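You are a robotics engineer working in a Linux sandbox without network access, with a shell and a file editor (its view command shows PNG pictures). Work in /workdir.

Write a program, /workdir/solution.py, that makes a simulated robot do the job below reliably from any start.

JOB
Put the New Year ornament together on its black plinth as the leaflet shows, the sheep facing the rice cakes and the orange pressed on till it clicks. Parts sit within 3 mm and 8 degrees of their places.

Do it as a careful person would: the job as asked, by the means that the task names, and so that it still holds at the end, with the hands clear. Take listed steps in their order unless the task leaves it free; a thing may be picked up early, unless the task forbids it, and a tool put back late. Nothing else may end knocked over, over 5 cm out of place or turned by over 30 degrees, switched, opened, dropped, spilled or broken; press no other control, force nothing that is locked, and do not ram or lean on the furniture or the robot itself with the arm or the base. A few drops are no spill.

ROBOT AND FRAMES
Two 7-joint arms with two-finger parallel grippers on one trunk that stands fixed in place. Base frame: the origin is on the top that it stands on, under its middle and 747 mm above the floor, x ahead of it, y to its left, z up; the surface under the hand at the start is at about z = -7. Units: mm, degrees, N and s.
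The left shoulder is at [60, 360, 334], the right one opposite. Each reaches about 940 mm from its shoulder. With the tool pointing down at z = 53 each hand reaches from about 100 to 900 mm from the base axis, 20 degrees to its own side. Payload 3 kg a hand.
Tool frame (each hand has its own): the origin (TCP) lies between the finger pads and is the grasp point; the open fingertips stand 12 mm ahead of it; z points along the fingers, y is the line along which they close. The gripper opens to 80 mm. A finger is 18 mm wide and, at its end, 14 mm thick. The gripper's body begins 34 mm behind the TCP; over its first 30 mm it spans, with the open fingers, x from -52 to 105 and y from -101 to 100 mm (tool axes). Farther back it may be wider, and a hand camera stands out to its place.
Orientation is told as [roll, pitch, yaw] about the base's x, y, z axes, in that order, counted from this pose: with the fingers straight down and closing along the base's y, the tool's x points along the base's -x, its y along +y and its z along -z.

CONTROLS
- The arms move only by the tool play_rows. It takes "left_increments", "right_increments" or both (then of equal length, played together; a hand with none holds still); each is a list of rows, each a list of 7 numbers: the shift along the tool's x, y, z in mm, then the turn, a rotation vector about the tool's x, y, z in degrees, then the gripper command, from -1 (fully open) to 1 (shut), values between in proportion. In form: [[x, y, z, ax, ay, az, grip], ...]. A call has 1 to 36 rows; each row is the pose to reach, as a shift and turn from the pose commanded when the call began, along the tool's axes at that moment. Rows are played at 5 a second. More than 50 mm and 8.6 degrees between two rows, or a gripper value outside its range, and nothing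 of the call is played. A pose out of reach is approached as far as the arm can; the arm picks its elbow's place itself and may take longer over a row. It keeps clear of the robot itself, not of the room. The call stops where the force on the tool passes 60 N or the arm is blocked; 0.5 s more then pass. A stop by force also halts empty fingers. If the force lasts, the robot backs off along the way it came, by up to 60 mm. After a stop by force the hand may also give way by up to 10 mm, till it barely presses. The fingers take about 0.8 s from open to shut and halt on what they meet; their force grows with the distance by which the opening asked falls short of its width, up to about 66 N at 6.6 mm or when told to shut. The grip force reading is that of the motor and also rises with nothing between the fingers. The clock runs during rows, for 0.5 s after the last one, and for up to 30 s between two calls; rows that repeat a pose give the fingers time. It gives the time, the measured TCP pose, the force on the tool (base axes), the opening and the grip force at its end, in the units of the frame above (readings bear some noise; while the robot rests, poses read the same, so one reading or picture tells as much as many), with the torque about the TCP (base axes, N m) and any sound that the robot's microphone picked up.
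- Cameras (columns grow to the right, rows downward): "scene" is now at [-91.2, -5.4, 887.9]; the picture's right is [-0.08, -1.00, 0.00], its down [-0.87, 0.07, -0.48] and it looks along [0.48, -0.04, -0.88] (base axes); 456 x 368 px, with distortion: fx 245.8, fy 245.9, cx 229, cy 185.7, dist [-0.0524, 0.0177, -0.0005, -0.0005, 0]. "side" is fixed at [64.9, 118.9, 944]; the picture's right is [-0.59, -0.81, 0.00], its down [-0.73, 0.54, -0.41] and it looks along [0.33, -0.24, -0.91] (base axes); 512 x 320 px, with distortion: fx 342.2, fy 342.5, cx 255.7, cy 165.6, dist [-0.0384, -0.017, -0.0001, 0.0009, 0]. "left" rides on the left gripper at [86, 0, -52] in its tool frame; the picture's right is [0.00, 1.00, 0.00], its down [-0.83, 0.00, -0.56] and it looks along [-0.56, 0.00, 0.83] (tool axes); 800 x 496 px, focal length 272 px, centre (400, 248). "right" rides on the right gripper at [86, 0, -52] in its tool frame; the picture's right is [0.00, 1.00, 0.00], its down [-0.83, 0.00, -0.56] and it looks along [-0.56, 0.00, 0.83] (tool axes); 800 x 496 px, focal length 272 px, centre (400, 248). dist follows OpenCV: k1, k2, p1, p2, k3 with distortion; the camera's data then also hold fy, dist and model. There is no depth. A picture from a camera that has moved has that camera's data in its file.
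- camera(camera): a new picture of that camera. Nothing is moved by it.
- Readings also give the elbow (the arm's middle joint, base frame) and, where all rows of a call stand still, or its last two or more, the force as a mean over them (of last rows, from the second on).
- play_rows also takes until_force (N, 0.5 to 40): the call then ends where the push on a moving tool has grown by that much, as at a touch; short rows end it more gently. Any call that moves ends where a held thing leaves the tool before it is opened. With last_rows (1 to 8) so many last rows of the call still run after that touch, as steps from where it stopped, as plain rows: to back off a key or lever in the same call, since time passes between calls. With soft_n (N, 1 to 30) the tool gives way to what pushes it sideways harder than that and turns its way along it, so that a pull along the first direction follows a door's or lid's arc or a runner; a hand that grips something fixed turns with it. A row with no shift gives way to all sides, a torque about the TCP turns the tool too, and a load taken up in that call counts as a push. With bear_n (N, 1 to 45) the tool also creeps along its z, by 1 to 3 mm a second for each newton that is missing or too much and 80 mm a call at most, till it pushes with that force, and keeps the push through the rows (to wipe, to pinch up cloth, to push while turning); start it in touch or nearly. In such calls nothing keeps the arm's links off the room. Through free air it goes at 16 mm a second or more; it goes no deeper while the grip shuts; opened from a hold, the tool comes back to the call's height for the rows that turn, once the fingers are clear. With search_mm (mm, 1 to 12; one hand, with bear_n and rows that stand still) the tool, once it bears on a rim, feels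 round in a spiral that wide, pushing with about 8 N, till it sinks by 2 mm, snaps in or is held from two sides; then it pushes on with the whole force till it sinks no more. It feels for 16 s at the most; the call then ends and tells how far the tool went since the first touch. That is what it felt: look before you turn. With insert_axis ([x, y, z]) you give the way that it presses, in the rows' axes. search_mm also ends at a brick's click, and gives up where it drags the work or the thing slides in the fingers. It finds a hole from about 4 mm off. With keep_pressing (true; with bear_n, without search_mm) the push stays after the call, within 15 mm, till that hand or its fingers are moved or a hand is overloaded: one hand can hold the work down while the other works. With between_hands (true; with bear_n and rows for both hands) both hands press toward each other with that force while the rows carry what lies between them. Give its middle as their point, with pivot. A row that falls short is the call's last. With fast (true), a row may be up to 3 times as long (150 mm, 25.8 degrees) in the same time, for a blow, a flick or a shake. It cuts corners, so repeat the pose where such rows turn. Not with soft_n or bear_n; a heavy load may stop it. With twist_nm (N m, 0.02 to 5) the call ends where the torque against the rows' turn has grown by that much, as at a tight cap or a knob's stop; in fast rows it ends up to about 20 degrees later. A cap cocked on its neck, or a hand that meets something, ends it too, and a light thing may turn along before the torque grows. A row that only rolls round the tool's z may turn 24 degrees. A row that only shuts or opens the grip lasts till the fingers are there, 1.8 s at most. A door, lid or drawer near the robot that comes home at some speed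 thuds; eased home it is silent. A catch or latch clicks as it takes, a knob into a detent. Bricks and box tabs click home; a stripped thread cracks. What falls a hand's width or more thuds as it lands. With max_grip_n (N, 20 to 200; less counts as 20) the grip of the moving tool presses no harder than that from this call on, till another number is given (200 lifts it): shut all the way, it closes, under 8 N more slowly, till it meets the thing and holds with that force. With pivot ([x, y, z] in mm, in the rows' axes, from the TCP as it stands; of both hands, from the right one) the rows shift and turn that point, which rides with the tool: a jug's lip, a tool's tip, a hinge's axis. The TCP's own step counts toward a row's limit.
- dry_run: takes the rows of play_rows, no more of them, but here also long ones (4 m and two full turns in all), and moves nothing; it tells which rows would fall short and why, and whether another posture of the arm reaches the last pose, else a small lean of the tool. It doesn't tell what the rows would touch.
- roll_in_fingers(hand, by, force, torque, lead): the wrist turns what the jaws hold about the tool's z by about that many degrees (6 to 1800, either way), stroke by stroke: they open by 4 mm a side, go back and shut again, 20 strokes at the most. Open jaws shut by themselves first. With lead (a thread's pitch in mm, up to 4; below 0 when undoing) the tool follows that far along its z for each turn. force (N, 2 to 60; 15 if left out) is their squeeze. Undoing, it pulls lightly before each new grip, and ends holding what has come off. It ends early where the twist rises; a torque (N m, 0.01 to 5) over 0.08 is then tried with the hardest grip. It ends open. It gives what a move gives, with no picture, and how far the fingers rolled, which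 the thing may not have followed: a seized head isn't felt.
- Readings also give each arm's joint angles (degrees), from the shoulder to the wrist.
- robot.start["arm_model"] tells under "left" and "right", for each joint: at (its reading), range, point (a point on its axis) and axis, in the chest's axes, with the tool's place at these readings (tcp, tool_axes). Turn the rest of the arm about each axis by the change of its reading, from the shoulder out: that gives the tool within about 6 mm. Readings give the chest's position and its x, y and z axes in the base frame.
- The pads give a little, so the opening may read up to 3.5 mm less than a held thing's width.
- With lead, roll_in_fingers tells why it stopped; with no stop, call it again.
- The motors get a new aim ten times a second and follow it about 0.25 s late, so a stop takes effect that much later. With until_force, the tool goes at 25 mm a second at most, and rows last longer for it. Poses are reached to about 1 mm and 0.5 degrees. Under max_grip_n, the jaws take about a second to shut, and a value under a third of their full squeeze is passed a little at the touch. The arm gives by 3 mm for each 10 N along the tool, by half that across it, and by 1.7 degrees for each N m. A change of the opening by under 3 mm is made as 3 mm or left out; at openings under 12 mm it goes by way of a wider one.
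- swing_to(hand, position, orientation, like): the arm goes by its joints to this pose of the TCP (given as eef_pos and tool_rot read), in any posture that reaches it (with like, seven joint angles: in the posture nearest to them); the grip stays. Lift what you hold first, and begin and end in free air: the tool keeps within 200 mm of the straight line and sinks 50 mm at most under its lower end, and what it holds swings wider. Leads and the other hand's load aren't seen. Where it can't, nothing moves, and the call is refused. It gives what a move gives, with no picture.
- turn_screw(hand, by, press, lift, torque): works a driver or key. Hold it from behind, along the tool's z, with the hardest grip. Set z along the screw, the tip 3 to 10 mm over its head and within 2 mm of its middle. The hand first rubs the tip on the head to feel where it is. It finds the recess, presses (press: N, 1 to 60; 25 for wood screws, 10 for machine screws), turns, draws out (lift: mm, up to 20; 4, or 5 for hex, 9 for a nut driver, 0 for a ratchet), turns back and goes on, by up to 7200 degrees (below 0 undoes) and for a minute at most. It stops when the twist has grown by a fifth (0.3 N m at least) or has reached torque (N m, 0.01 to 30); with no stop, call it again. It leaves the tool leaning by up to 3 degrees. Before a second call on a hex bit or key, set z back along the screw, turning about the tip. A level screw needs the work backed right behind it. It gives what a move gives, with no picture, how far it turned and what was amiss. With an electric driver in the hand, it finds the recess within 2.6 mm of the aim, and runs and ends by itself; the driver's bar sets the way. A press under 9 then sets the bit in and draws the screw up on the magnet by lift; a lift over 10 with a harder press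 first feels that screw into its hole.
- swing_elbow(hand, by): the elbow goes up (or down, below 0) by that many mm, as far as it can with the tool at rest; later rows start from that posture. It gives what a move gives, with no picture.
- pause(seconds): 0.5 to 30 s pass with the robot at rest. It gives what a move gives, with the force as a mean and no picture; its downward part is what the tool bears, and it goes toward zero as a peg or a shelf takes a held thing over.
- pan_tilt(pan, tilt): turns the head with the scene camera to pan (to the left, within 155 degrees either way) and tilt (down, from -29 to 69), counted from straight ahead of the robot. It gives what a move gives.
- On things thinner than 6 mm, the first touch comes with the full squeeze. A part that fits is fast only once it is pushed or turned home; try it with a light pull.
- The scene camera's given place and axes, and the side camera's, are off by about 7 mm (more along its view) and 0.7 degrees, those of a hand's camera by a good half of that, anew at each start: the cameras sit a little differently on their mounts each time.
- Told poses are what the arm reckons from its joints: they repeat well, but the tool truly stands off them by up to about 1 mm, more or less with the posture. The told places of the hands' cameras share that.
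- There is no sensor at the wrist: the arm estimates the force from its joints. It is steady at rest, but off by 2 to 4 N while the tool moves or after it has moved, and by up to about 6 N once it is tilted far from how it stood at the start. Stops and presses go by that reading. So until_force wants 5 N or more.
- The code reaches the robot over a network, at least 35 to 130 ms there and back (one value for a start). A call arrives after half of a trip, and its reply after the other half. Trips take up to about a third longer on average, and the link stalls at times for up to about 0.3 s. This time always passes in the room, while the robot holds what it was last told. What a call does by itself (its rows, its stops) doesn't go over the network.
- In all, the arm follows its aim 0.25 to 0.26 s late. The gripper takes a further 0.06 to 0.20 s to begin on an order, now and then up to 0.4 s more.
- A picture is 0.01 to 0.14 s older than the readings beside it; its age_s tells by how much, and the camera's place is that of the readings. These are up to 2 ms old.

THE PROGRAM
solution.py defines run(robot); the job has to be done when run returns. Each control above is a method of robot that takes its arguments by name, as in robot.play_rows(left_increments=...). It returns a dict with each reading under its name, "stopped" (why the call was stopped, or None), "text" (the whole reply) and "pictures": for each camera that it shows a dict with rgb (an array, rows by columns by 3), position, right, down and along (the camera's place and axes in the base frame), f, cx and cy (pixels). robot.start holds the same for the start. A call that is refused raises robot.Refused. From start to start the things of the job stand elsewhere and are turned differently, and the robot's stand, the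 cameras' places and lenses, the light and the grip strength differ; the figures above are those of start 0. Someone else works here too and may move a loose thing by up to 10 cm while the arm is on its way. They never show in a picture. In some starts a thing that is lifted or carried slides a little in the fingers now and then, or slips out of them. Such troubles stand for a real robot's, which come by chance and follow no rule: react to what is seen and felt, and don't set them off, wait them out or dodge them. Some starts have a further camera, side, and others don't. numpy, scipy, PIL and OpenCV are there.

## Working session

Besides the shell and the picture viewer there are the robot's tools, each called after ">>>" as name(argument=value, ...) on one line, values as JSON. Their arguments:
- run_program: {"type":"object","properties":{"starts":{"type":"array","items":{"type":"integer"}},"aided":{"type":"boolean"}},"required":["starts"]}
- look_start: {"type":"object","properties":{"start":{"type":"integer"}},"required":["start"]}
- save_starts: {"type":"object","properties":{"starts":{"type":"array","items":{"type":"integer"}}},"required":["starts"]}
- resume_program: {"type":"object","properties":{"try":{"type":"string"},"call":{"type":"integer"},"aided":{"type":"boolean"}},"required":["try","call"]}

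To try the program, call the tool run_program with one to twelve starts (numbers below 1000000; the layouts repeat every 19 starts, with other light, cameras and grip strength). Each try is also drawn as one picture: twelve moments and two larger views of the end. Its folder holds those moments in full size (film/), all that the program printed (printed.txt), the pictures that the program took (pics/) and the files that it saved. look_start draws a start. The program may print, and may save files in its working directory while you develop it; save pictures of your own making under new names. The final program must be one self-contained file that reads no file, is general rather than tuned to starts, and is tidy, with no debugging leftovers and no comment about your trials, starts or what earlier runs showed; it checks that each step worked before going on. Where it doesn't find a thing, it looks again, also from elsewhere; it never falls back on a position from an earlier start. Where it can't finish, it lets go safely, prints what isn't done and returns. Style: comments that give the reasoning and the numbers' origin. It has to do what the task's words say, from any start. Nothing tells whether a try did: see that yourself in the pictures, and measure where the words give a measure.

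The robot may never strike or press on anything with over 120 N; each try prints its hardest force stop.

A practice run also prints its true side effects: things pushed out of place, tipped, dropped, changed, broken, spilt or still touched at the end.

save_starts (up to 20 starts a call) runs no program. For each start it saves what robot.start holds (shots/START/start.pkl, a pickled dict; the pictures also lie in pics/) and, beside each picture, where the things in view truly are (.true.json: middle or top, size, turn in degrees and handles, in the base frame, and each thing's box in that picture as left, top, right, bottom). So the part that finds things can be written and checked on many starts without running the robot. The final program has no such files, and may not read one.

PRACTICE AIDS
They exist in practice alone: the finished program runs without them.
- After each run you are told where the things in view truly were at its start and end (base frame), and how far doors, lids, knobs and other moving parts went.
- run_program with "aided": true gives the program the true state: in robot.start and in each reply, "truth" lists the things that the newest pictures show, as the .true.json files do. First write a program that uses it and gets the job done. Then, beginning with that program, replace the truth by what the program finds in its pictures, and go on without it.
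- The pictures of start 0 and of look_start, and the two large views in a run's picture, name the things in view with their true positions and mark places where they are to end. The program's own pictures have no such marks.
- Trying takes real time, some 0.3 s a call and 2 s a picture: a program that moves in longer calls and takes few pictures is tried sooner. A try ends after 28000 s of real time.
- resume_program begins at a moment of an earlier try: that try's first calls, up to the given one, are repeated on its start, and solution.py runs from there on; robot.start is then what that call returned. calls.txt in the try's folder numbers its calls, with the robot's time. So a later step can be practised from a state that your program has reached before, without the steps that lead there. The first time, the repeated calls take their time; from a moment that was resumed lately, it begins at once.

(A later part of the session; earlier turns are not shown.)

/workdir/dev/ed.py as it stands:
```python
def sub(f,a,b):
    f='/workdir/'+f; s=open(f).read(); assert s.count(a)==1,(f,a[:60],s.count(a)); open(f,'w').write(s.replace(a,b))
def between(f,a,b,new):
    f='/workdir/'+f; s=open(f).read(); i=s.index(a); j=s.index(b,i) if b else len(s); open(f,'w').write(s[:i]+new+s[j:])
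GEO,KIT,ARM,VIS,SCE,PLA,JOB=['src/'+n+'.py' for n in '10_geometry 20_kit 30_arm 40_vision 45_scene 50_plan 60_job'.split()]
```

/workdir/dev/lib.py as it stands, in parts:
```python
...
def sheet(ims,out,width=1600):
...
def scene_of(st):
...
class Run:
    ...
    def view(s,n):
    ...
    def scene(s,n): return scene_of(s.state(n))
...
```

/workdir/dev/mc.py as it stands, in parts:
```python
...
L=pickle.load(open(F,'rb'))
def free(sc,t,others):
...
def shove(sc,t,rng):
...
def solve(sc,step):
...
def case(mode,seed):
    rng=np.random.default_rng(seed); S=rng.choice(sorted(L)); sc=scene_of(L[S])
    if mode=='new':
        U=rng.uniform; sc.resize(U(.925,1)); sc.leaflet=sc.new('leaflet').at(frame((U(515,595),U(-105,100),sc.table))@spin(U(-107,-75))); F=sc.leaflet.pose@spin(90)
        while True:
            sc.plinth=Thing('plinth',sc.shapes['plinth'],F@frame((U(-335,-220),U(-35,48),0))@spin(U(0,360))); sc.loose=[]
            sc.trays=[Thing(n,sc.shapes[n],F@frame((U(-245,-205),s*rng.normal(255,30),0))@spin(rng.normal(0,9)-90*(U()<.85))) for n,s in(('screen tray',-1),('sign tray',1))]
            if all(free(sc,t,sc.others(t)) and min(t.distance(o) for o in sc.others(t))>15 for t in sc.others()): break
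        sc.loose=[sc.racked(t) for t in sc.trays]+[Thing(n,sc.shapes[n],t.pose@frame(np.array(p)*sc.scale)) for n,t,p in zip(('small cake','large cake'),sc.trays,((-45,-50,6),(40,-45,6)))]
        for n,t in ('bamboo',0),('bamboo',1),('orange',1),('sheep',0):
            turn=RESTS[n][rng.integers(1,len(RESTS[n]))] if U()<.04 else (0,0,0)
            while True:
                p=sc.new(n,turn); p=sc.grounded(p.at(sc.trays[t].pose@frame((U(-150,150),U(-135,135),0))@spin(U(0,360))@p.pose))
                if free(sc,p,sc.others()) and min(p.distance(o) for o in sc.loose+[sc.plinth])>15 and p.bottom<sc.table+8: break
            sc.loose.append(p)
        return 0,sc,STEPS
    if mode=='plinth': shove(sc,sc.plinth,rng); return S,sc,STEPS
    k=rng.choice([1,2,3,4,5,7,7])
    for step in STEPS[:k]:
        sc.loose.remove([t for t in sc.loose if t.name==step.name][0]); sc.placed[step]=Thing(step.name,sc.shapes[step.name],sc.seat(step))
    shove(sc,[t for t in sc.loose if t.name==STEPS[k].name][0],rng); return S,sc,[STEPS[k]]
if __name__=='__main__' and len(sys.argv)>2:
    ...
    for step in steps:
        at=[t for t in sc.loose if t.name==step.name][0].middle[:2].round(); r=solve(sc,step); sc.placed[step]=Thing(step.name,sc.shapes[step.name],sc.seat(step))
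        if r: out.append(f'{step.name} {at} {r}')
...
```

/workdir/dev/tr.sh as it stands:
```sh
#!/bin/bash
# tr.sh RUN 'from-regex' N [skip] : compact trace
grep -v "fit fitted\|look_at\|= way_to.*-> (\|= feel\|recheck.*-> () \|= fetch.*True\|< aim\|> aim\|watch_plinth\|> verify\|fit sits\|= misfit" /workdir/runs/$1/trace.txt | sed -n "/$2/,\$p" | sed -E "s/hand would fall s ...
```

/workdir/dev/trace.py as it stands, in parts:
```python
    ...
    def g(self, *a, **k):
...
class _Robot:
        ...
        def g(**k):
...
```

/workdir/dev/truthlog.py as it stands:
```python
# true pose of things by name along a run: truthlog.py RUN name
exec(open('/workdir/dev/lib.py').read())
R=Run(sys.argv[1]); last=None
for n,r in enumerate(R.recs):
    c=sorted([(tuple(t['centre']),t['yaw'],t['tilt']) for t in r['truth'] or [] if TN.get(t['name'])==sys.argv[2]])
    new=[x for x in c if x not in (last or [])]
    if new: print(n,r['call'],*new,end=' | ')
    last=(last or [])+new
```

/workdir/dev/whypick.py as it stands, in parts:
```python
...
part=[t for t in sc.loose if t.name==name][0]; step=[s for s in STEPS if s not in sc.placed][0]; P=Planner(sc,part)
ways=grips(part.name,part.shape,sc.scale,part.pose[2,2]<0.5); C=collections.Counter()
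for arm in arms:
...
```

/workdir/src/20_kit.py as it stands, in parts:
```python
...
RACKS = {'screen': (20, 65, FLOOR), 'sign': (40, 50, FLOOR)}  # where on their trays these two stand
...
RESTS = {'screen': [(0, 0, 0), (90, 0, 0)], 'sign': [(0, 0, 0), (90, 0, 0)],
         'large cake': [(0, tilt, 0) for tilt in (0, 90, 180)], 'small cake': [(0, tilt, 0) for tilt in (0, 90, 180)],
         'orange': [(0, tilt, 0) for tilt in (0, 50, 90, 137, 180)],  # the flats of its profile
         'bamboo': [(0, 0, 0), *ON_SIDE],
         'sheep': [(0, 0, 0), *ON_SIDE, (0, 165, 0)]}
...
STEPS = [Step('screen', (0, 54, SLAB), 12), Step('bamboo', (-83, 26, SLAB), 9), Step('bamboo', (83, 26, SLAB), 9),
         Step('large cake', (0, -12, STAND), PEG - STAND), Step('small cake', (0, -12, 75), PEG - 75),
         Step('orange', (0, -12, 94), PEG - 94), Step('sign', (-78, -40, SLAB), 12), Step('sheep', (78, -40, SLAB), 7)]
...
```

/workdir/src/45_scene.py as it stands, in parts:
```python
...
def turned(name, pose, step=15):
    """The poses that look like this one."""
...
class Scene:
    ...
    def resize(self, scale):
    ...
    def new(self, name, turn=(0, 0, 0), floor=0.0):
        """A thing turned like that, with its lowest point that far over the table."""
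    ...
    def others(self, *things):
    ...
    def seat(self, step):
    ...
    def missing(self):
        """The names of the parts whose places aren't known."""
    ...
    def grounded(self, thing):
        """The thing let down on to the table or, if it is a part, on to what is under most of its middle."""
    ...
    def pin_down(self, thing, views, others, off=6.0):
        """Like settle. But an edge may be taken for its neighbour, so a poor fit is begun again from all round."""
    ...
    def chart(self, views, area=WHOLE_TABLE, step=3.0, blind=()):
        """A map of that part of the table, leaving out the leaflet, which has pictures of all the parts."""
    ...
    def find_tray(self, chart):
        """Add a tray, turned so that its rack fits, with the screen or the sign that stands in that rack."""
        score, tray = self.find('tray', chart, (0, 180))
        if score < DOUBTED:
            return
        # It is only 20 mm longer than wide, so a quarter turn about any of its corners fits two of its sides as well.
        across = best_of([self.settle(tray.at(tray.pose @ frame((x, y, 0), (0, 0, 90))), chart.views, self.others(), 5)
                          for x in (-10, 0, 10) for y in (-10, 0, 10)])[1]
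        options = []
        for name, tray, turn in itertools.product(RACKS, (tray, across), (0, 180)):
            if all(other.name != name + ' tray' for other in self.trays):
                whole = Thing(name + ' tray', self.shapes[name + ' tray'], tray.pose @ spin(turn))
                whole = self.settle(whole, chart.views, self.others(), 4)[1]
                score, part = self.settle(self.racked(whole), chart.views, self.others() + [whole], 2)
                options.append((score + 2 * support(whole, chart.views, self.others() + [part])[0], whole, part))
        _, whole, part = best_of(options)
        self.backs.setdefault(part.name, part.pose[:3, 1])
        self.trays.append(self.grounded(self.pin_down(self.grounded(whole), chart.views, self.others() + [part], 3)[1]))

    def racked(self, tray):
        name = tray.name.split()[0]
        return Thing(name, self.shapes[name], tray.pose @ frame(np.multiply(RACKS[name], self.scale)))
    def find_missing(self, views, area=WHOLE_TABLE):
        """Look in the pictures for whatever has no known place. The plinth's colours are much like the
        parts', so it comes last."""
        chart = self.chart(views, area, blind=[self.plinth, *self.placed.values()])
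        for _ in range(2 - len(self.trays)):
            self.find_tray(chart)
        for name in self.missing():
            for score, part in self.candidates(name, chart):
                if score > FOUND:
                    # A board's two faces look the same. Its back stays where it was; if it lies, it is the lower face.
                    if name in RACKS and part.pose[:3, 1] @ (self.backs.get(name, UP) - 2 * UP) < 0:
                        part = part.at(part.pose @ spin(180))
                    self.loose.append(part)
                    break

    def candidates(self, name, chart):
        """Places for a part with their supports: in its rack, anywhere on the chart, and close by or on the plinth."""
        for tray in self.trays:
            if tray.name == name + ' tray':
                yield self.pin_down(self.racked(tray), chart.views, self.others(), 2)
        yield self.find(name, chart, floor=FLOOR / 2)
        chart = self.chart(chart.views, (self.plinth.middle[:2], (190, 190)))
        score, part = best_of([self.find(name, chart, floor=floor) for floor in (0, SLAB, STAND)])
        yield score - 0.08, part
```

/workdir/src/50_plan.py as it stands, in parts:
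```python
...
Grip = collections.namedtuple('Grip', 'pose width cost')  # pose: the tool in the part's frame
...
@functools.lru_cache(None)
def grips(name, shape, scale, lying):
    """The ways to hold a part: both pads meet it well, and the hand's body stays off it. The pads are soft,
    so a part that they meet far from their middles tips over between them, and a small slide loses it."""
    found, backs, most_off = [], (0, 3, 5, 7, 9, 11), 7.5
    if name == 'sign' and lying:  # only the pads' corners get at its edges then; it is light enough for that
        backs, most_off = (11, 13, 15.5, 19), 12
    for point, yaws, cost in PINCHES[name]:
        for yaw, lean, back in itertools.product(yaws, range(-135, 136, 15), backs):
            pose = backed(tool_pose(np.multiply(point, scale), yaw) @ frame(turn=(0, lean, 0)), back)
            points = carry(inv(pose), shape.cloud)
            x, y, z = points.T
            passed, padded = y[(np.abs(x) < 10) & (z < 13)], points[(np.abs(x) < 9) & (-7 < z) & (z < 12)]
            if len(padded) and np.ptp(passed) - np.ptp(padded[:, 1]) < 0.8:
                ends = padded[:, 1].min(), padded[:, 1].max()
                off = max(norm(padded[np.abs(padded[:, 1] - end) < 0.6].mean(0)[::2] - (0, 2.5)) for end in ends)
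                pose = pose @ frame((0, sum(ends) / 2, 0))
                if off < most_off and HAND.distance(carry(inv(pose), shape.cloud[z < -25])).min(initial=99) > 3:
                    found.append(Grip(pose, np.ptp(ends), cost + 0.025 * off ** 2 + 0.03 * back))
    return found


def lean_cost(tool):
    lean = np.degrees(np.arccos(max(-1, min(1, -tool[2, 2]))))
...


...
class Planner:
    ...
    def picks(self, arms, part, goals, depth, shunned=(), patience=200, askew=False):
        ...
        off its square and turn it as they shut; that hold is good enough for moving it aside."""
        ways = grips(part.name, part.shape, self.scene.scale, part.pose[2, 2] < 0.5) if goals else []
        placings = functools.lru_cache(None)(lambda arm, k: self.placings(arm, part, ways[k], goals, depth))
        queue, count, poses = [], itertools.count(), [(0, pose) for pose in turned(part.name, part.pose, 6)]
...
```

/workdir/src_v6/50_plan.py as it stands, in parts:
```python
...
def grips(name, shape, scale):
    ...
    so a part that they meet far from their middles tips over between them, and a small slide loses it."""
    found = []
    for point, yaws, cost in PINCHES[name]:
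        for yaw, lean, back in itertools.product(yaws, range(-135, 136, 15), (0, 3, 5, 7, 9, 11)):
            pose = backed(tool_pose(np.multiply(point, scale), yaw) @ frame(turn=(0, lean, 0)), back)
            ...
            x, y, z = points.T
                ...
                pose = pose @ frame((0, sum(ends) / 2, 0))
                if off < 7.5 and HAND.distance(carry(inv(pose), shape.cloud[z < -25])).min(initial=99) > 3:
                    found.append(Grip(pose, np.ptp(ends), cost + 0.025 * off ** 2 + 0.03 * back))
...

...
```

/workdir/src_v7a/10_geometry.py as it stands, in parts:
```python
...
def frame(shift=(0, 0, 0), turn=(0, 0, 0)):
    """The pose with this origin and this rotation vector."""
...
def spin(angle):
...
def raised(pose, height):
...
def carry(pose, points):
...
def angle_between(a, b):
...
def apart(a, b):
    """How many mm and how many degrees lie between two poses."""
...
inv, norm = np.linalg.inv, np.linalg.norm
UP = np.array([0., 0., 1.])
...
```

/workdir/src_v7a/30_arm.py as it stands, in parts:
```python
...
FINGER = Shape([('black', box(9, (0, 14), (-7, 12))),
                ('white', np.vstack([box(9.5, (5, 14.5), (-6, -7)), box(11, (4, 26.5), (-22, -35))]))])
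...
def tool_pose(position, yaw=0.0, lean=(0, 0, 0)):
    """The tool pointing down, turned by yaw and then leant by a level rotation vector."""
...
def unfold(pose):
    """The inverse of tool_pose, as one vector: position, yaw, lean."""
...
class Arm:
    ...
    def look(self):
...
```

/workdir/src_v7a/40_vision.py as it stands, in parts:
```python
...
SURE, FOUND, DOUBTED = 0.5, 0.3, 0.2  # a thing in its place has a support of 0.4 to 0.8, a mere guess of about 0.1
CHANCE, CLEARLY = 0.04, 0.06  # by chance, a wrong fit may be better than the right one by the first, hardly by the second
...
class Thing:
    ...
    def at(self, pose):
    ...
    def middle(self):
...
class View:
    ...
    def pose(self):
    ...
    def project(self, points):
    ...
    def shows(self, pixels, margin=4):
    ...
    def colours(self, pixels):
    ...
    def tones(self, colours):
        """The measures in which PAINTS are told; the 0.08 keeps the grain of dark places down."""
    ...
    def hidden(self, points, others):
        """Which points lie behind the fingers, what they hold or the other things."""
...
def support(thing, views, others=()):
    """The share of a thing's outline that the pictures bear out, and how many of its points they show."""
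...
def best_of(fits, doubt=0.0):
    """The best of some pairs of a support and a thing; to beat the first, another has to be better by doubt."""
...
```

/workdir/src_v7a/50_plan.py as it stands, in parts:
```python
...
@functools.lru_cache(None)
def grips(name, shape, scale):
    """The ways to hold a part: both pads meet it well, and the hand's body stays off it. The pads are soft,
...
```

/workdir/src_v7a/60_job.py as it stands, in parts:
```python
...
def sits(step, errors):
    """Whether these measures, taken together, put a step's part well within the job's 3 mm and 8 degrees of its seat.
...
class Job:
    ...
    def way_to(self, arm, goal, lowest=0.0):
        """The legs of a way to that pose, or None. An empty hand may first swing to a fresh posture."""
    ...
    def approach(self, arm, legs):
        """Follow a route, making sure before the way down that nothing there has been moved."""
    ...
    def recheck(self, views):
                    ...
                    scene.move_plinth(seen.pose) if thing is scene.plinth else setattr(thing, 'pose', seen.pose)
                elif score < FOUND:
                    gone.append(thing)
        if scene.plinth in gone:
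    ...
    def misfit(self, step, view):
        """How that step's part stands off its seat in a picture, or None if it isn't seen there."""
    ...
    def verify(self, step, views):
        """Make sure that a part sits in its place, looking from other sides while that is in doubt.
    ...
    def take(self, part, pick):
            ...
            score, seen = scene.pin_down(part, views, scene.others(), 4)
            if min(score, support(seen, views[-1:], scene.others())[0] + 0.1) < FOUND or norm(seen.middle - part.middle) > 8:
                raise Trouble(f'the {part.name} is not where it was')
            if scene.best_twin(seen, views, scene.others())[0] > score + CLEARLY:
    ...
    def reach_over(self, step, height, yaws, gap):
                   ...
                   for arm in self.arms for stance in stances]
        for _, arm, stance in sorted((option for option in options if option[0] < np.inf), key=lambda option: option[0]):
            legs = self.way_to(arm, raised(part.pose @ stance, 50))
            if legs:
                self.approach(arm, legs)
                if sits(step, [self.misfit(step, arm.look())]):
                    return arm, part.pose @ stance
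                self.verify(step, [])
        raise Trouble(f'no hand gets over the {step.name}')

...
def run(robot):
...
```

View /workdir/v/a.png

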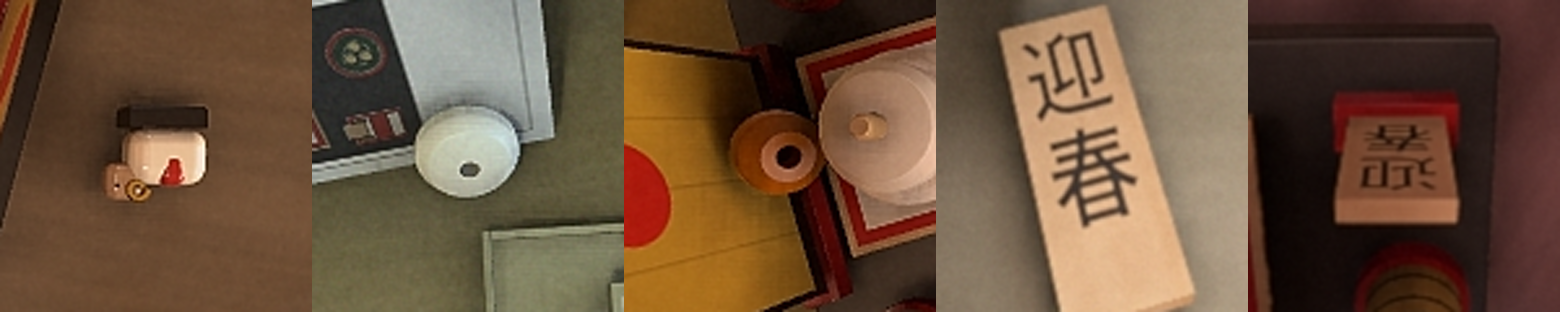

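```bash
cd /workdir && export OMP_NUM_THREADS=1 OPENBLAS_NUM_THREADS=1 && W=130 dev/tr.sh 034_start4 "INJECT sheep" 400 | grep "INJ\|find\|settle\|> take\|dry" | tail -n +7 | head -12; cat > /tmp/b.py <<'EOF'
import sys; sys.argv=sys.argv[:1]
exec(open('/workdir/dev/mc.py').read())
sc=scene_of(L[0])
for s in .93,.95,.965,.98,1:
    sc.resize(s); G=[g for g in grips('sheep',sc.shapes['sheep'],s,True) if g.width>30]
    print(s,len(G),sorted({(round(unfold(g.pose)[4]),round(g.width),round(g.cost,1)) for g in G}))
EOF
python3 /tmp/b.py | sed 's/np.float64//g' | cut -c1-700
```

```text
 419 225 = find sheep map -> (0.64, sheep[ 303.7 -119.3 7 65.8 -68.2 -70.6]) 
 450 233 = find sheep map -> (0.66, sheep[ 302.6 -119.3 7.7 70.5 -72.2 -66.1]) 
 482 241 = find sheep map -> (0.65, sheep[ 303 -120.2 8.7 69.6 -73.1 -68.2]) 
 514 249 = find sheep map -> (0.60, sheep[ 303.5 -119.2 8.7 69.6 -71.7 -68 ]) 
 546 257 = find sheep map -> (0.63, sheep[ 303 -119.3 7.6 71.5 -72 -67.7]) 
 576 265 = find sheep map -> (0.61, sheep[ 303.2 -119.5 8 69.4 -71.2 -68.8]) 
 606 273 = find sheep map -> (0.67, sheep[ 303.2 -119.7 9.2 72.1 -72.8 -67.9]) 
 639 281 = find sheep map -> (0.60, sheep[ 302.8 -119.5 6.8 69.5 -71 -67.9]) 
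 675 290 = find sheep map -> (0.61, sheep[ 303.1 -119.8 8.6 70.1 -72.8 -68.5]) 
 705 298 = find sheep map -> (0.60, sheep[ 302.4 -119.3 7.4 70.5 -72.6 -65.2]) 
 736 306 = find sheep map -> (0.66, sheep[ 302.7 -119.7 7.9 70.8 -72.3 -67.8]) 
 771 315 = find sheep map -> (0.62, sheep[ 303.5 -119.4 8.4 69.6 -72.2 -67.6]) 
0.93 160 [(-135, 39, (1.2)), (-135, 39, (1.4)), (-135, 39, (1.6)), (-135, 39, (2.0)), (-120, 39, (1.2)), (-120, 39, (1.3)), (-120, 39, (1.5)), (-120, 39, (1.9)), (-105, 39, (1.1)), (-105, 39, (1.2)), (-105, 39, (1.4)), (-105, 39, (1.9)), (-90, 39, (1.1)), (-90, 39, (1.3)), (-90, 39, (1.7)), (-90, 39, (2.0)), (-75, 39, (1.2)), (-75, 39, (1.3)), (-75, 39, (1.5)), (-75, 39, (1.8)), (-60, 39, (1.3)), (-60, 39, (1.4)), (-60, 39, (1.6)), (-60, 39, (2.0)), (-45, 39, (1.3)), (-45, 39, (1.4)), (-45, 39, (1.7)), (-45, 39, (2.1)), (-30, 39, (1.4)), (-30, 39, (1.7)), (-30, 39, (2.1)), (-15, 39, (1.3)), (-15, 39, (1.4)), (-15, 39, (1.7)), (-15, 39, (2.0)), (0, 39, (1.2)), (0, 39, (1.3)), (0, 39, (1.6)), 
0.95 162 [(-135, 40, (1.2)), (-135, 40, (1.6)), (-120, 40, (1.2)), (-120, 40, (1.6)), (-120, 40, (2.0)), (-105, 40, (1.1)), (-105, 40, (1.4)), (-105, 40, (1.8)), (-90, 40, (1.1)), (-90, 40, (1.2)), (-90, 40, (1.3)), (-90, 40, (1.7)), (-90, 40, (2.1)), (-75, 40, (1.1)), (-75, 40, (1.3)), (-75, 40, (1.5)), (-75, 40, (1.9)), (-60, 40, (1.1)), (-60, 40, (1.3)), (-60, 40, (1.4)), (-60, 40, (1.6)), (-60, 40, (2.1)), (-45, 40, (1.1)), (-45, 40, (1.4)), (-45, 40, (1.5)), (-45, 40, (1.8)), (-30, 40, (1.2)), (-30, 40, (1.5)), (-30, 40, (1.8)), (-15, 40, (1.1)), (-15, 40, (1.4)), (-15, 40, (1.5)), (-15, 40, (1.8)), (0, 40, (1.0)), (0, 40, (1.4)), (0, 40, (1.5)), (0, 40, (1.8)), (15, 40, (1.1)), (15, 40
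0.965 168 [(-135, 40, (1.2)), (-135, 40, (1.6)), (-135, 40, (2.1)), (-120, 40, (1.2)), (-120, 40, (1.6)), (-120, 40, (2.0)), (-105, 40, (1.1)), (-105, 40, (1.5)), (-105, 40, (1.9)), (-90, 40, (1.1)), (-90, 40, (1.2)), (-90, 40, (1.3)), (-90, 40, (1.7)), (-90, 40, (2.1)), (-75, 40, (1.1)), (-75, 40, (1.3)), (-75, 40, (1.5)), (-75, 40, (1.9)), (-60, 40, (1.1)), (-60, 40, (1.3)), (-60, 40, (1.4)), (-60, 40, (1.6)), (-60, 40, (2.0)), (-45, 40, (1.2)), (-45, 40, (1.4)), (-45, 40, (1.5)), (-45, 40, (1.8)), (-45, 40, (2.1)), (-30, 40, (1.1)), (-30, 40, (1.4)), (-30, 40, (1.5)), (-30, 40, (1.8)), (-15, 40, (1.1)), (-15, 40, (1.4)), (-15, 40, (1.5)), (-15, 40, (1.8)), (-15, 40, (2.2)), (0, 40, (1.1))
0.98 162 [(-135, 41, (1.2)), (-135, 41, (1.3)), (-135, 41, (1.7)), (-135, 41, (2.0)), (-120, 41, (1.2)), (-120, 41, (1.3)), (-120, 41, (1.6)), (-120, 41, (2.0)), (-105, 41, (1.1)), (-105, 41, (1.2)), (-105, 41, (1.5)), (-105, 41, (1.9)), (-90, 41, (1.1)), (-90, 41, (1.2)), (-90, 41, (1.3)), (-90, 41, (1.7)), (-90, 41, (2.0)), (-75, 41, (1.1)), (-75, 41, (1.3)), (-75, 41, (1.4)), (-75, 41, (1.6)), (-75, 41, (1.9)), (-60, 41, (1.1)), (-60, 41, (1.4)), (-60, 41, (1.5)), (-60, 41, (1.7)), (-60, 41, (2.1)), (-45, 41, (1.2)), (-45, 41, (1.5)), (-45, 41, (1.8)), (-30, 41, (1.2)), (-30, 41, (1.5)), (-30, 41, (1.6)), (-30, 41, (1.9)), (-15, 41, (1.2)), (-15, 41, (1.5)), (-15, 41, (1.9)), (0, 41, (1.2
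1 168 [(-135, 42, (1.2)), (-135, 42, (1.3)), (-135, 42, (1.6)), (-135, 42, (1.9)), (-120, 42, (1.2)), (-120, 42, (1.6)), (-120, 42, (2.0)), (-105, 42, (1.1)), (-105, 42, (1.4)), (-105, 42, (1.8)), (-105, 42, (2.1)), (-90, 42, (1.0)), (-90, 42, (1.1)), (-90, 42, (1.3)), (-90, 42, (1.6)), (-90, 42, (2.0)), (-75, 42, (1.1)), (-75, 42, (1.3)), (-75, 42, (1.4)), (-75, 42, (1.7)), (-75, 42, (2.0)), (-60, 42, (1.2)), (-60, 42, (1.4)), (-60, 42, (1.5)), (-60, 42, (1.8)), (-60, 42, (2.2)), (-45, 42, (1.2)), (-45, 42, (1.5)), (-45, 42, (1.9)), (-30, 42, (1.2)), (-30, 42, (1.4)), (-30, 42, (1.6)), (-30, 42, (1.9)), (-15, 42, (1.2)), (-15, 42, (1.4)), (-15, 42, (1.5)), (-15, 42, (1.9)), (0, 42, (1.1)), 
```

```bash
cd /workdir && export OMP_NUM_THREADS=1 OPENBLAS_NUM_THREADS=1 && grep -n "" runs/034_start10/trace.txt | sed -n '/> do screen/,/> do bamboo/p' | grep -v "fit fitted\|look_at" | sed -E "s/hand would fall short: row [0-9, ]+/ /; s/ +/ /g" | cut -c1-190 | head -48; python3 dev/truthlog.py 034_start10 screen | cut -c1-600
```

```text
56: 77 69 > do screen
57: 81 69 > take screen[ 429.5 -302.2 -2.1 -0.2 0.1 -53. ] Pick(right [ 9. -30. 0. 137. 0. 73. -118.] grip[ 0. 0. 88. 180. 0. -0. 0.] w6.1)
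58: 83 69 = recheck (view17) -> () 
59: 84 70 settle screen (view18) 0.72 [ 0.22 0.38 -0.08 0.41 0. -0.08]
60: 86 70 settle screen (view18, view19) 0.69 [ 0.2 0.31 -0.1 0.37 0. -0.1 ]
61: 88 70 play r 9 [-0.7 0.9 25. 0.1 -0.1 -0.3 0.5] {'until_force': 8.0} | pos [428.4, -302.1, 85.6] F [-1.1, 3.1, 0.5] gap 18.0 0.0 | 
62: 88 70 = feel [ 429.6 -302.3 85.8 126.9 0.1 -0.1 0. ] -> 1.25 
63: 89 70 play r 2 [ 0. 0. 0. 0. -0. -0. 1.] {'max_grip_n': 20} | pos [428.5, -302.4, 85.7] F [0.4, 3.6, 0.6] gap 6.0 19.7 | 
64: 90 70 play r 2 [0. 0. 0. 0. 0. 0. 1.] {'max_grip_n': 200} | pos [428.5, -302.4, 85.7] F [1.1, 3.8, 0.5] gap 6.0 39.5 | 
67: 92 70 = watch_held right view20 -> 0.81 [ -0.38 -0.03 87.94 179.99 -0.09 -0.23 0. ]
68: 92 70 = fetch screen[ 429.5 -302.2 -2.1 -0.2 0.1 -53. ] ((0, [277.6 -80.1 11.6 102.6 0. 0. 0. ])) -> True 
69: 92 70 > insert right screen
72: 96 71 = watch_held right view21 -> 0.65 [ -0.32 -0.05 88.1 -179.96 -0.06 -0.53 0. ]
73: 96 71 = recheck (view21) -> () 
74: 97 71 = bring right ((0, [277.6 -80.1 11.6 102.6 0. 0. 0. ])) -> [277.6 -80.1 11.6 102.6 0. 0. 0. ] 
75: 97 71 > aim right screen [277.6 -80.1 11.6 102.6 0. 0. 0. ]
78: 98 71 = watch_held right view22 -> 0.61 [ -0.35 0.28 88.02 -179.97 0.01 -0.41 0. ]
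79: 98 71 = watch_plinth view22 screen -> 0.78 plinth[225. -92.3 -8.5 0. 0. -77.3]
80: 99 71 play r 5 [ 0. 0.2 19.4 0.1 0.4 0. 1. ] {'until_force': 8.0} | pos [277.6, -79.7, 117.5] F [-0.3, 2.8, -1.5] gap 6.0 39.2 | 
81: 99 71 = feel [277.9 -80.1 117.5 102.7 -0.4 -0.1 0. ] -> 0.48 
84: 100 72 = watch_held right view23 -> 0.55 [ -0.48 0.25 88.03 -179.97 -0.05 -0.29 0. ]
85: 100 72 = watch_plinth view23 screen -> 0.77 plinth[224.9 -92.3 -8.3 0. 0. -77.3]
86: 100 72 < aim -> [277.6 -80.5 11.6 102.7 0. 0. 0. ] 
87: 100 72 > lower right [277.6 -80.5 11.6 102.7 0. 0. 0. ] 12.00 [7]
88: 102 72 play r 8 [-0.2 0.1 15.3 0.2 0.2 0. 1. ] {'until_force': 8.0} | pos [278.1, -79.9, 99.8] F [3.8, 3.1, -1.3] gap 6.0 38.7 | 
89: 102 72 = feel [277.7 -80. 98.2 102.7 -0.3 -0. 0. ] -> 1.66 
90: 102 72 < lower -> True 
91: 103 72 play r 2 [-0. 0. 0. -0. -0. 0. 0.6] {} | pos [277.8, -80.2, 98.2] F [1.3, 3.4, -0.6] gap 17.0 0.0 | 
92: 105 72 > verify screen (view24)
93: 105 72 = watch_plinth view24 screen -> 0.74 plinth[225.1 -92.1 -8.4 0. 0. -77.4]
94: 105 72 = misfit screen view24 -> None 
95: 105 72 = way_to right [ 172.4 -103.9 167.1 12.6 0. -0. 0. ] -> None 
96: 105 73 = way_to right [ 117.8 -116.2 250.1 12.6 0. -0. 0. ] -> None 
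98: 105 73 = way_to right [ 209. -143.6 167.1 72.6 0. -0. 0. ] -> None 
99: 105 73 = way_to right [ 192.3 -197.1 250.1 72.6 0. -0. 0. ] -> None 
101: 106 73 = way_to right [188.6 -52.4 167.1 -47.4 0. -0. 0. ] -> (([277.4 -79.9 176.6 102.7 -0.2 -0.2 0. ]), [19], ([188.6 -52.4 167.1 -47.4 0. -0. 0. ])) 
103: 110 73 = recheck (view25) -> () 
104: 110 73 = watch_plinth view25 screen -> 0.77 plinth[224.8 -91.9 -8.6 0. 0. -77.4]
105: 110 73 = misfit screen view25 -> [ 0.2 -0.4 0.3 176.8 177.9 -4.5 0. ] 
106: 117 73 = way_to left [277.5 -80.1 167.3 -77.4 0. -0. 0. ] -> ((), [7], ()) 
107: 119 73 = recheck (view26) -> () 
108: 120 74 = watch_plinth view27 screen -> 0.66 plinth[224.7 -92.4 -8.9 0. 0. -77.5]
109: 120 74 = misfit screen view27 -> None 
110: 120 74 > verify screen ()
111: 121 74 = way_to left [ 172. -104. 167.1 12.5 0. -0. 0. ] -> (([275.6 -81.1 176.6 -77.6 0.1 0.5 -0. ]), [12], ([ 172. -104. 167.1 12.5 0. -0. 0. ])) 
113: 125 74 = recheck (view28) -> () 
114: 125 74 = watch_plinth view28 screen -> 0.70 plinth[224.7 -92.5 -8.4 0. 0. -77.4]
115: 125 74 = misfit screen view28 -> [ 0.2 -0.2 0. 175.2 177.6 -7. 0. ] 
0 11 ((430.0, -302.0, 55.0), -53.0, 0) | 20 92 ((429.0, -303.0, 84.0), -53.0, 0) | 21 96 ((277.0, -80.0, 164.0), -77.0, 0) | 22 98 ((278.0, -81.0, 106.0), -77.0, 0) | 23 100 ((278.0, -81.0, 87.0), -77.0, 1) | 24 105 ((279.0, -80.0, 69.0), -77.0, 2) | 89 385 ((277.0, -81.0, 69.0), -77.0, 0) | 
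```

```bash
cd /workdir && export OMP_NUM_THREADS=1 OPENBLAS_NUM_THREADS=1 && cat dev/surveytest.py; cat > /tmp/b.py <<'EOF'
exec(open('/workdir/dev/lib.py').read())
import os
out=[]
for d in sorted(glob.glob('/workdir/runs/02[124]_*')+glob.glob('/workdir/runs/034_*')):
    R=Run(os.path.basename(d)); n=[k for k,r in enumerate(R.recs) if r['state']['loose']][0]; sc=R.scene(n)
    ks=[k for k in range(n) if abs(R.view(k).pose[2,3]-sc.table-320)<12 and R.view(k).pose[2,2]<-0.99]; vs=[R.view(k) for k in ks]
    out.append([len(vs)]+[support(t,vs,sc.others(t))[0] for t in sc.trays]+[sc.pin_down(t,vs,sc.others(t),2)[0] for nm in RACKS for t in sc.loose if t.name==nm])
out=np.array(out); print(len(out)); print(np.percentile(out,[0,5,25,50,100],axis=0))
EOF
python3 /tmp/b.py
```

```text
# surveytest.py RUN.. : find the trays again from the recorded survey
exec(open('/workdir/dev/lib.py').read())
for d in sys.argv[1:]:
    R=Run(d); n=[k for k,r in enumerate(R.recs) if r['state']['trays']][0]; sc=R.scene(n); was=sc.trays; sc.trays,sc.loose=[],[]
    idx=[k for k in range(n) if 200<R.recs[k]['pose'][2,3]<260 and abs(unfold(R.recs[k]['pose'])[3])<3]
    views=[R.view(k) for k in idx]; t0=time.time(); chart=sc.chart(views,blind=[sc.plinth])
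    for _ in range(2): sc.find_tray(chart)
    sc.loose=[next(sc.candidates(nm,chart))[1] for nm in RACKS]
    print(d,len(idx),[(t.name[:4],t.pose[:2,3].round(),round(heading(t.pose)),round(float(support(t,views,sc.others(t))[0]),2),[np.round(apart(t.pose,o.pose)) for o in was if o.name==t.name]) for t in sc.trays],[round(float(support(t,views,sc.others(t))[0]),2) for t in sc.loose],round(time.time()-t0),flush=True)
36
[[3.   0.47 0.43 0.35 0.49]
 [6.   0.49 0.45 0.53 0.63]
 [6.   0.54 0.51 0.57 0.67]
 [6.   0.57 0.55 0.61 0.71]
 [6.   0.67 0.65 0.71 0.8 ]]
```

```bash
cd /workdir && export OMP_NUM_THREADS=1 OPENBLAS_NUM_THREADS=1 && cat > /tmp/e.py <<'EOF'
exec(open('/workdir/dev/ed.py').read())
sub(PLA,'''def grips(name, shape, scale, lying):''','''def grips(name, shape, scale):''')
sub(PLA,'''    found, backs, most_off = [], (0, 3, 5, 7, 9, 11), 7.5
    if name == 'sign' and lying:  # only the pads' corners get at its edges then; it is light enough for that
        backs, most_off = (11, 13, 15.5, 19), 12
''','''    found = []
''')
sub(PLA,"range(-135, 136, 15), backs):","range(-135, 136, 15), (0, 3, 5, 7, 9, 11)):")
sub(PLA,"if off < most_off and","if off < 7.5 and")
sub(PLA,'''def lean_cost(tool):''','''def edge_grips(scale):
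    """The ways to hold a sign that lies on its back. Only the pads' corners get at its edges, 1.5 mm past their
    middles, but it is light enough for that."""
    poses = [tool_pose((0, 0, z * scale), yaw, (lean, 0, 0)) for z in (50, 35) for yaw in (90, 270) for lean in range(45, 136, 15)]
    return [Grip(frame((0, 1.5 - carry(pose, FINGER.corners)[:, 1].max(), 0)) @ pose, 28 * scale, 0) for pose in poses]


def lean_cost(tool):''')
sub(PLA,'''        ways = grips(part.name, part.shape, self.scene.scale, part.pose[2, 2] < 0.5) if goals else []
''','''        if not goals:
            return
        flat = part.name == 'sign' and part.pose[2, 1] < -0.7
        ways = edge_grips(self.scene.scale) if flat else grips(part.name, part.shape, self.scene.scale)
''')
sub(SCE,'''        _, whole, part = best_of(options)
        self.backs.setdefault(part.name, part.pose[:3, 1])
        self.trays.append(self.grounded(self.pin_down(self.grounded(whole), chart.views, self.others() + [part], 3)[1]))
''','''        _, whole, part = best_of(options)
        score, whole = self.pin_down(self.grounded(whole), chart.views, self.others() + [part], 3)
        if score > FOUND and all(norm(whole.middle - other.middle) > 150 for other in self.trays):  # or it is the other's sides
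            self.backs.setdefault(part.name, part.pose[:3, 1])
            self.trays.append(self.grounded(whole))
''')
sub(SCE,'''        for name in self.missing():
            for score, part in self.candidates(name, chart):
                if score > FOUND:
                    # A board's two faces look the same. Its back stays where it was; if it lies, it is the lower face.
                    if name in RACKS and part.pose[:3, 1] @ (self.backs.get(name, UP) - 2 * UP) < 0:
                        part = part.at(part.pose @ spin(180))
                    self.loose.append(part)
                    break
''','''        for name in self.missing():
            finds = []
            for found in self.candidates(name, chart):
                finds.append(found)
                if found[0] > SURE:
                    break
            score, part = best_of(finds, CHANCE)
            if score > FOUND:
                self.loose.append(self.faced(part, views) if name in RACKS else part)

    def faced(self, board, views):
        """A board's outline doesn't tell how it is turned. Its two faces look the same, so its back stays where it was,
        or is the face that it lies on. A lying sign's foot is the end with no writing."""
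        if board.pose[:3, 1] @ (self.backs.get(board.name, UP) - 2 * UP) < 0:
            board = board.at(board.pose @ spin(180))
        if board.name == 'screen' or board.pose[2, 2] > 0.7:
            return board
        poses = board.pose, board.pose @ frame(2 * board.shape.middle, (0, 180, 0))
        feet = np.array([carry(pose, np.mgrid[-9:10, -3:-2, 5:16].reshape(3, -1).T) for pose in poses])
        seeing = [v for v in views if v.shows(v.project(feet)).all() and not v.hidden(np.vstack(feet), self.others()).any()]
        return board.at(poses[np.argmin(sum(view.tones(view.colours(view.project(feet)))[..., 2].std(1) for view in seeing or views))])
''')
sub(JOB,'''                elif score < FOUND:
                    gone.append(thing)''','''                elif score < (DOUBTED if thing in scene.trays else FOUND):  # from afar, a tray hardly stands out
                    gone.append(thing)''')
sub(JOB,'''            if min(score, support(seen, views[-1:], scene.others())[0] + 0.1) < FOUND or norm(seen.middle - part.middle) > 8:
''','''            latest, shown = support(seen, views[-1:], scene.others())  # from near by, something may hide it
            if score < FOUND or latest < DOUBTED and shown > 20 or norm(seen.middle - part.middle) > 8:
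''')
sub(JOB,'''        for _, arm, stance in sorted((option for option in options if option[0] < np.inf), key=lambda option: option[0]):
            legs = self.way_to(arm, raised(part.pose @ stance, 50))
            if legs:
                self.approach(arm, legs)
                if sits(step, [self.misfit(step, arm.look())]):
                    return arm, part.pose @ stance
                self.verify(step, [])
''','''        verified = False
        for _, arm, stance in 2 * sorted((option for option in options if option[0] < np.inf), key=lambda option: option[0]):
            legs = self.way_to(arm, raised(part.pose @ stance, 50))
            if legs:
                self.approach(arm, legs)
                if sits(step, [self.misfit(step, arm.look())]) or verified:  # from right above, the screen is hard to see
                    return arm, part.pose @ stance
                self.verify(step, [])
                verified = True
''')
EOF
python3 /tmp/e.py && sed -i 's/sc.scale,part.pose\[2,2\]<0.5)/sc.scale)/' dev/top.py dev/whypick.py && cat > /tmp/b.py <<'EOF'
exec(open('/workdir/dev/lib.py').read())
ims=[]
for d,ns,near in ('034_start0',(75,76,77),(360,64)),('034_start10',(245,246,247),(300,200)),('034_start10',(206,207,208),(200,100)):
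    R=Run(d); sc=R.scene(ns[0]); vs=[R.view(n) for n in ns]; sc.loose=[t for t in sc.loose if t.name!='sign']
    sc.find_missing(vs,(np.array(near),(230,230))); p=sc.loose[-1]; print(p.name,p.middle,p.pose[2,1])
    q=sc.faced(p.at(p.pose@frame(2*p.shape.middle,(180,0,0))),vs); print(apart(p.pose,q.pose))
    v=vs[1]; im=v.rgb.astype('u1').copy(); c=v.project(p.pose[:3,3]).astype(int); cv2.circle(im,tuple(c.tolist()),3,(255,0,0),-1); x,y=v.project(p.middle).astype(int)
    ims.append(cv2.resize(im[max(y-45,0):y+45,x-45:x+45],None,fx=3,fy=3))
sheet(ims,'/workdir/v/a.png')
EOF
python3 /tmp/b.py; timeout 400 python3 /tmp/a.py | cut -c1-60
```

```text
sign [393.98   2.7   -2.88] -0.9979134342634864
(np.float64(7.549516567451064e-15), np.float64(1.242901493285628e-14))
sign [291.38 206.54   0.16] -0.9988455894880546
(np.float64(7.771561172376096e-15), np.float64(1.465816033114556e-14))
sign [131.37 109.46  -3.93] -0.9904353539364553
(np.float64(1.6304788408914756e-14), np.float64(1.251554861406268e-14))
0 16 [424. 320.   2.] 38 None [sig] 6
1 11 [308. 135.   1.] 100 None [sig] 9
2 16 [430. 323.   2.] 68 None NONE 1
3 16 [425. 337.   2.] -54 ('left', array([  0., -13.,  33., 
4 14 [338. 314.   6.] 29 None [sig] 11
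5 14 [290. 224.   6.] 103 ('right', array([  0., -13.,  32.,
6 9 [410.  74.  -1.] 135 None [sig][sig] 12
7 18 [313. 127.  10.] 13 ('right', array([  0., -13.,  48., 
8 14 [306. 278.   6.] 6 None [sig] 9
9 9 [316. 246.   6.] 2 None [sig] 3
10 15 [386. 245.   8.] -153 ('left', array([  0., -13.,  50.
11 2 [436. 174.   3.] 10 ('left', array([  0., -13.,  49.,  
12 13 [338. 107.   2.] 72 ('right', array([  0., -13.,  35.,
13 17 [322. 161.   6.] -15 None [sig] 3
14 2 [422. 146.   2.] -86 ('left', array([  0., -13.,  49., 
15 17 [229. 136.   5.] 62 None [sig][sig] 13
```

View /workdir/v/a.png

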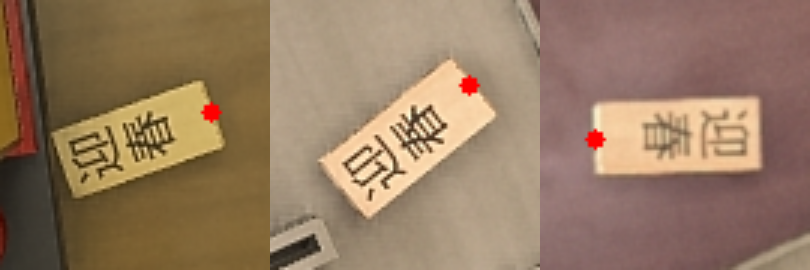

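```bash
cd /workdir && export OMP_NUM_THREADS=1 OPENBLAS_NUM_THREADS=1 && python3 - <<'EOF'
f='/workdir/dev/mc.py'; s=open(f).read()
s=s.replace("""    shove(sc,[t for t in sc.loose if t.name==STEPS[k].name][0],rng); return""","""    if mode=='drop':
        s=[t for t in sc.loose if t.name==STEPS[k].name][0]; sc.loose=[t for t in sc.loose if t.name!=s.name]
        while True:
            p=sc.new(s.name,RESTS[s.name][rng.integers(len(RESTS[s.name]))]); u=rng.uniform()**2
            p=sc.grounded(p.at(frame((*(1-u)*s.middle[:2]+u*sc.seat(STEPS[k])[:2,3]+rng.normal(0,35,2),0))@spin(rng.uniform(0,360))@p.pose))
            if free(sc,p,sc.others()) and p.bottom<sc.table+22: break
        sc.loose.append(p); return S,sc,[STEPS[k]]
    shove(sc,[t for t in sc.loose if t.name==STEPS[k].name][0],rng); return""")
s=s.replace("at=[t for t in sc.loose if t.name==step.name][0].middle[:2].round(); r","p0=[t for t in sc.loose if t.name==step.name][0]; at=np.r_[p0.middle,angle_between(p0.pose[:3,2],UP)].round(); r")
open(f,'w').write(s)
EOF
(timeout 570 python3 dev/mc.py part 'range(300)' > /tmp/mc_part.txt 2>&1 &); timeout 570 python3 dev/mc.py drop 'range(150)' > /tmp/mc_drop.txt 2>&1; wc -l /tmp/mc_*.txt; grep NONE /tmp/mc_part.txt; echo; grep NONE /tmp/mc_drop.txt
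```

```text
  10 /tmp/mc_drop.txt
  45 /tmp/mc_new.txt
  51 /tmp/mc_part.txt
 106 total

1 L11 plinth [280. -51.] 83 small cake [ 290. -252.    1.  180.] [sma][sma][sma][sma]NONE 112
2 L16 plinth [285. 115.] 17 bamboo [ 135. -222.    7.   90.] NONE 3
9 L9 plinth [250. -52.] 103 sheep [ 329. -302.   14.   90.] NONE 1
```

```bash
cd /workdir && cat /tmp/mc_drop.txt; awk '$NF>5' /tmp/mc_part.txt; tail -2 /tmp/mc_part.txt; ps aux --sort=-%cpu | head -5 | cut -c1-150
```

```text
0 L16 plinth [285. 115.] 17 orange [510. 319.   6.  90.] [ora] 51
1 L11 plinth [280. -51.] 83 small cake [ 290. -252.    1.  180.] [sma][sma][sma][sma]NONE 112
2 L16 plinth [285. 115.] 17 bamboo [ 135. -222.    7.   90.] NONE 3
3 L16 plinth [285. 115.] 17 ok 4
4 L14 plinth [270. -15.] -177 sheep [ 264. -129.    7.   90.] [she][she][she] 128
5 L14 plinth [270. -15.] -177 sheep [ 317. -193.   13.   90.] [she][she] 103
6 L9 plinth [250. -52.] 103 ok 3
7 L18 plinth [ 294. -125.] 102 orange [348. 155.  19. 180.] [ora][ora] 79
8 L14 plinth [270. -15.] -177 ok 6
9 L9 plinth [250. -52.] 103 sheep [ 329. -302.   14.   90.] NONE 1
13 L17 plinth [ 311. -102.] 113 sheep [ 322. -539.    6.   93.] [she] 88
14 L2 plinth [287. -88.] 165 sheep [ 238. -189.   13.    0.] [she] 109
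18 L17 plinth [ 311. -102.] 113 ok 6
22 L15 plinth [274.  43.] -3 ok 8
30 L1 plinth [216.  79.] 108 bamboo [247. 437.  38.   0.] [bam] 81
40 L12 plinth [261.  -6.] -127 sheep [ 159. -136.   13.    1.] [she] 88
41 L13 plinth [240. -75.] -145 sheep [ 362. -420.   19.    0.] [she] 78
49 L0 plinth [353. -97.] 7 ok 8
49 L0 plinth [353. -97.] 7 ok 8
50 L15 plinth [274.  43.] -3 ok 2
USER       PID %CPU %MEM    VSZ   RSS TTY      STAT START   TIME COMMAND
root         1  0.5  0.3  66456 14272 ?        S<Ll 07:06   3:19 /process_api --firecracker-init --addr 0.0.0.0:2024 --max-ws-buffer-size 32768 --bloc
root      5916  0.5  0.0      0     0 ?        I    12:40   1:27 [kdamond.0]
root      9593  0.0  0.0      0     0 ?        I    16:46   0:00 [kworker/0:2-mm_percpu_wq]
```

```bash
cd /workdir && export OMP_NUM_THREADS=1 OPENBLAS_NUM_THREADS=1 && cat > /tmp/b.py <<'EOF'
import sys; sys.argv=sys.argv[:1]
exec(open('/workdir/dev/mc.py').read())
import cProfile,pstats
def go():
    for m,seed in ('part',14),('drop',0):
        S,sc,steps=case(m,seed); print(solve(sc,steps[0]))
cProfile.run('go()','/tmp/prof'); pstats.Stats('/tmp/prof').sort_stats('cumtime').print_stats(22)
EOF
python3 /tmp/b.py | cut -c1-130 | grep -v "^$" | head -32; sed -n '/^class Shape/,$p' src/10_geometry.py | sed -n '/def distance/,/^$/p'
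```

```text
[she]
[ora]
Mon Jan  4 17:07:46 2027    /tmp/prof
         77293191 function calls (76989390 primitive calls) in 184.409 seconds
   Ordered by: cumulative time
   List reduced from 325 to 22 due to restriction <22>
   ncalls  tottime  percall  cumtime  percall filename:lineno(function)
        1    0.000    0.000  184.409  184.409 {built-in method builtins.exec}
        1    0.000    0.000  184.409  184.409 <string>:1(<module>)
        1    0.000    0.000  184.409  184.409 /tmp/b.py:4(go)
        2    0.006    0.003  184.113   92.056 <string>:23(solve)
      146    1.676    0.011  181.960    1.246 /workdir/src/50_plan.py:150(picks)
30438/15406    0.066    0.000  169.815    0.011 {built-in method builtins.any}
        4    0.001    0.000  169.659   42.415 /workdir/src/50_plan.py:229(detours)
        2    0.055    0.027  160.558   80.279 /workdir/src/50_plan.py:234(leading)
   131340    1.706    0.000  143.541    0.001 /workdir/src/50_plan.py:65(stance_cost)
   185046   21.944    0.000  135.458    0.001 /workdir/src/30_arm.py:142(hand_clearance)
215062/201659    0.187    0.000   87.453    0.000 {built-in method builtins.sorted}
     6671    0.050    0.000   87.287    0.013 /workdir/src/50_plan.py:125(placings)
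     6669    0.026    0.000   87.186    0.013 /workdir/src/50_plan.py:158(<lambda>)
    14842    0.521    0.000   87.164    0.006 /workdir/src/50_plan.py:127(rated)
   204820   56.604    0.000   65.156    0.000 /workdir/src/30_arm.py:136(near)
   581391   20.650    0.000   43.315    0.000 /workdir/src/10_geometry.py:148(distance)
188266/179133    0.027    0.000   29.353    0.000 {built-in method builtins.next}
      466    0.068    0.000   25.351    0.054 /workdir/src/50_plan.py:94(route)
1737916/1473676    0.679    0.000   24.852    0.000 {built-in method builtins.min}
   555138    4.574    0.000   17.527    0.000 /workdir/src/30_arm.py:148(<genexpr>)
      166    0.007    0.000   16.890    0.102 /workdir/src/50_plan.py:136(carries)
     2756    0.091    0.000   16.410    0.006 /workdir/src/50_plan.py:79(clear)
    def distance(self, points):
        """Signed distance of points from the solid (a little too small off its corners)."""
        heights = self.planes[:, :3] @ points.T.astype(np.float32) + self.planes[:, 3:]
        return np.min([piece.max(0) for piece in np.split(heights, self.first[1:])], 0)
```

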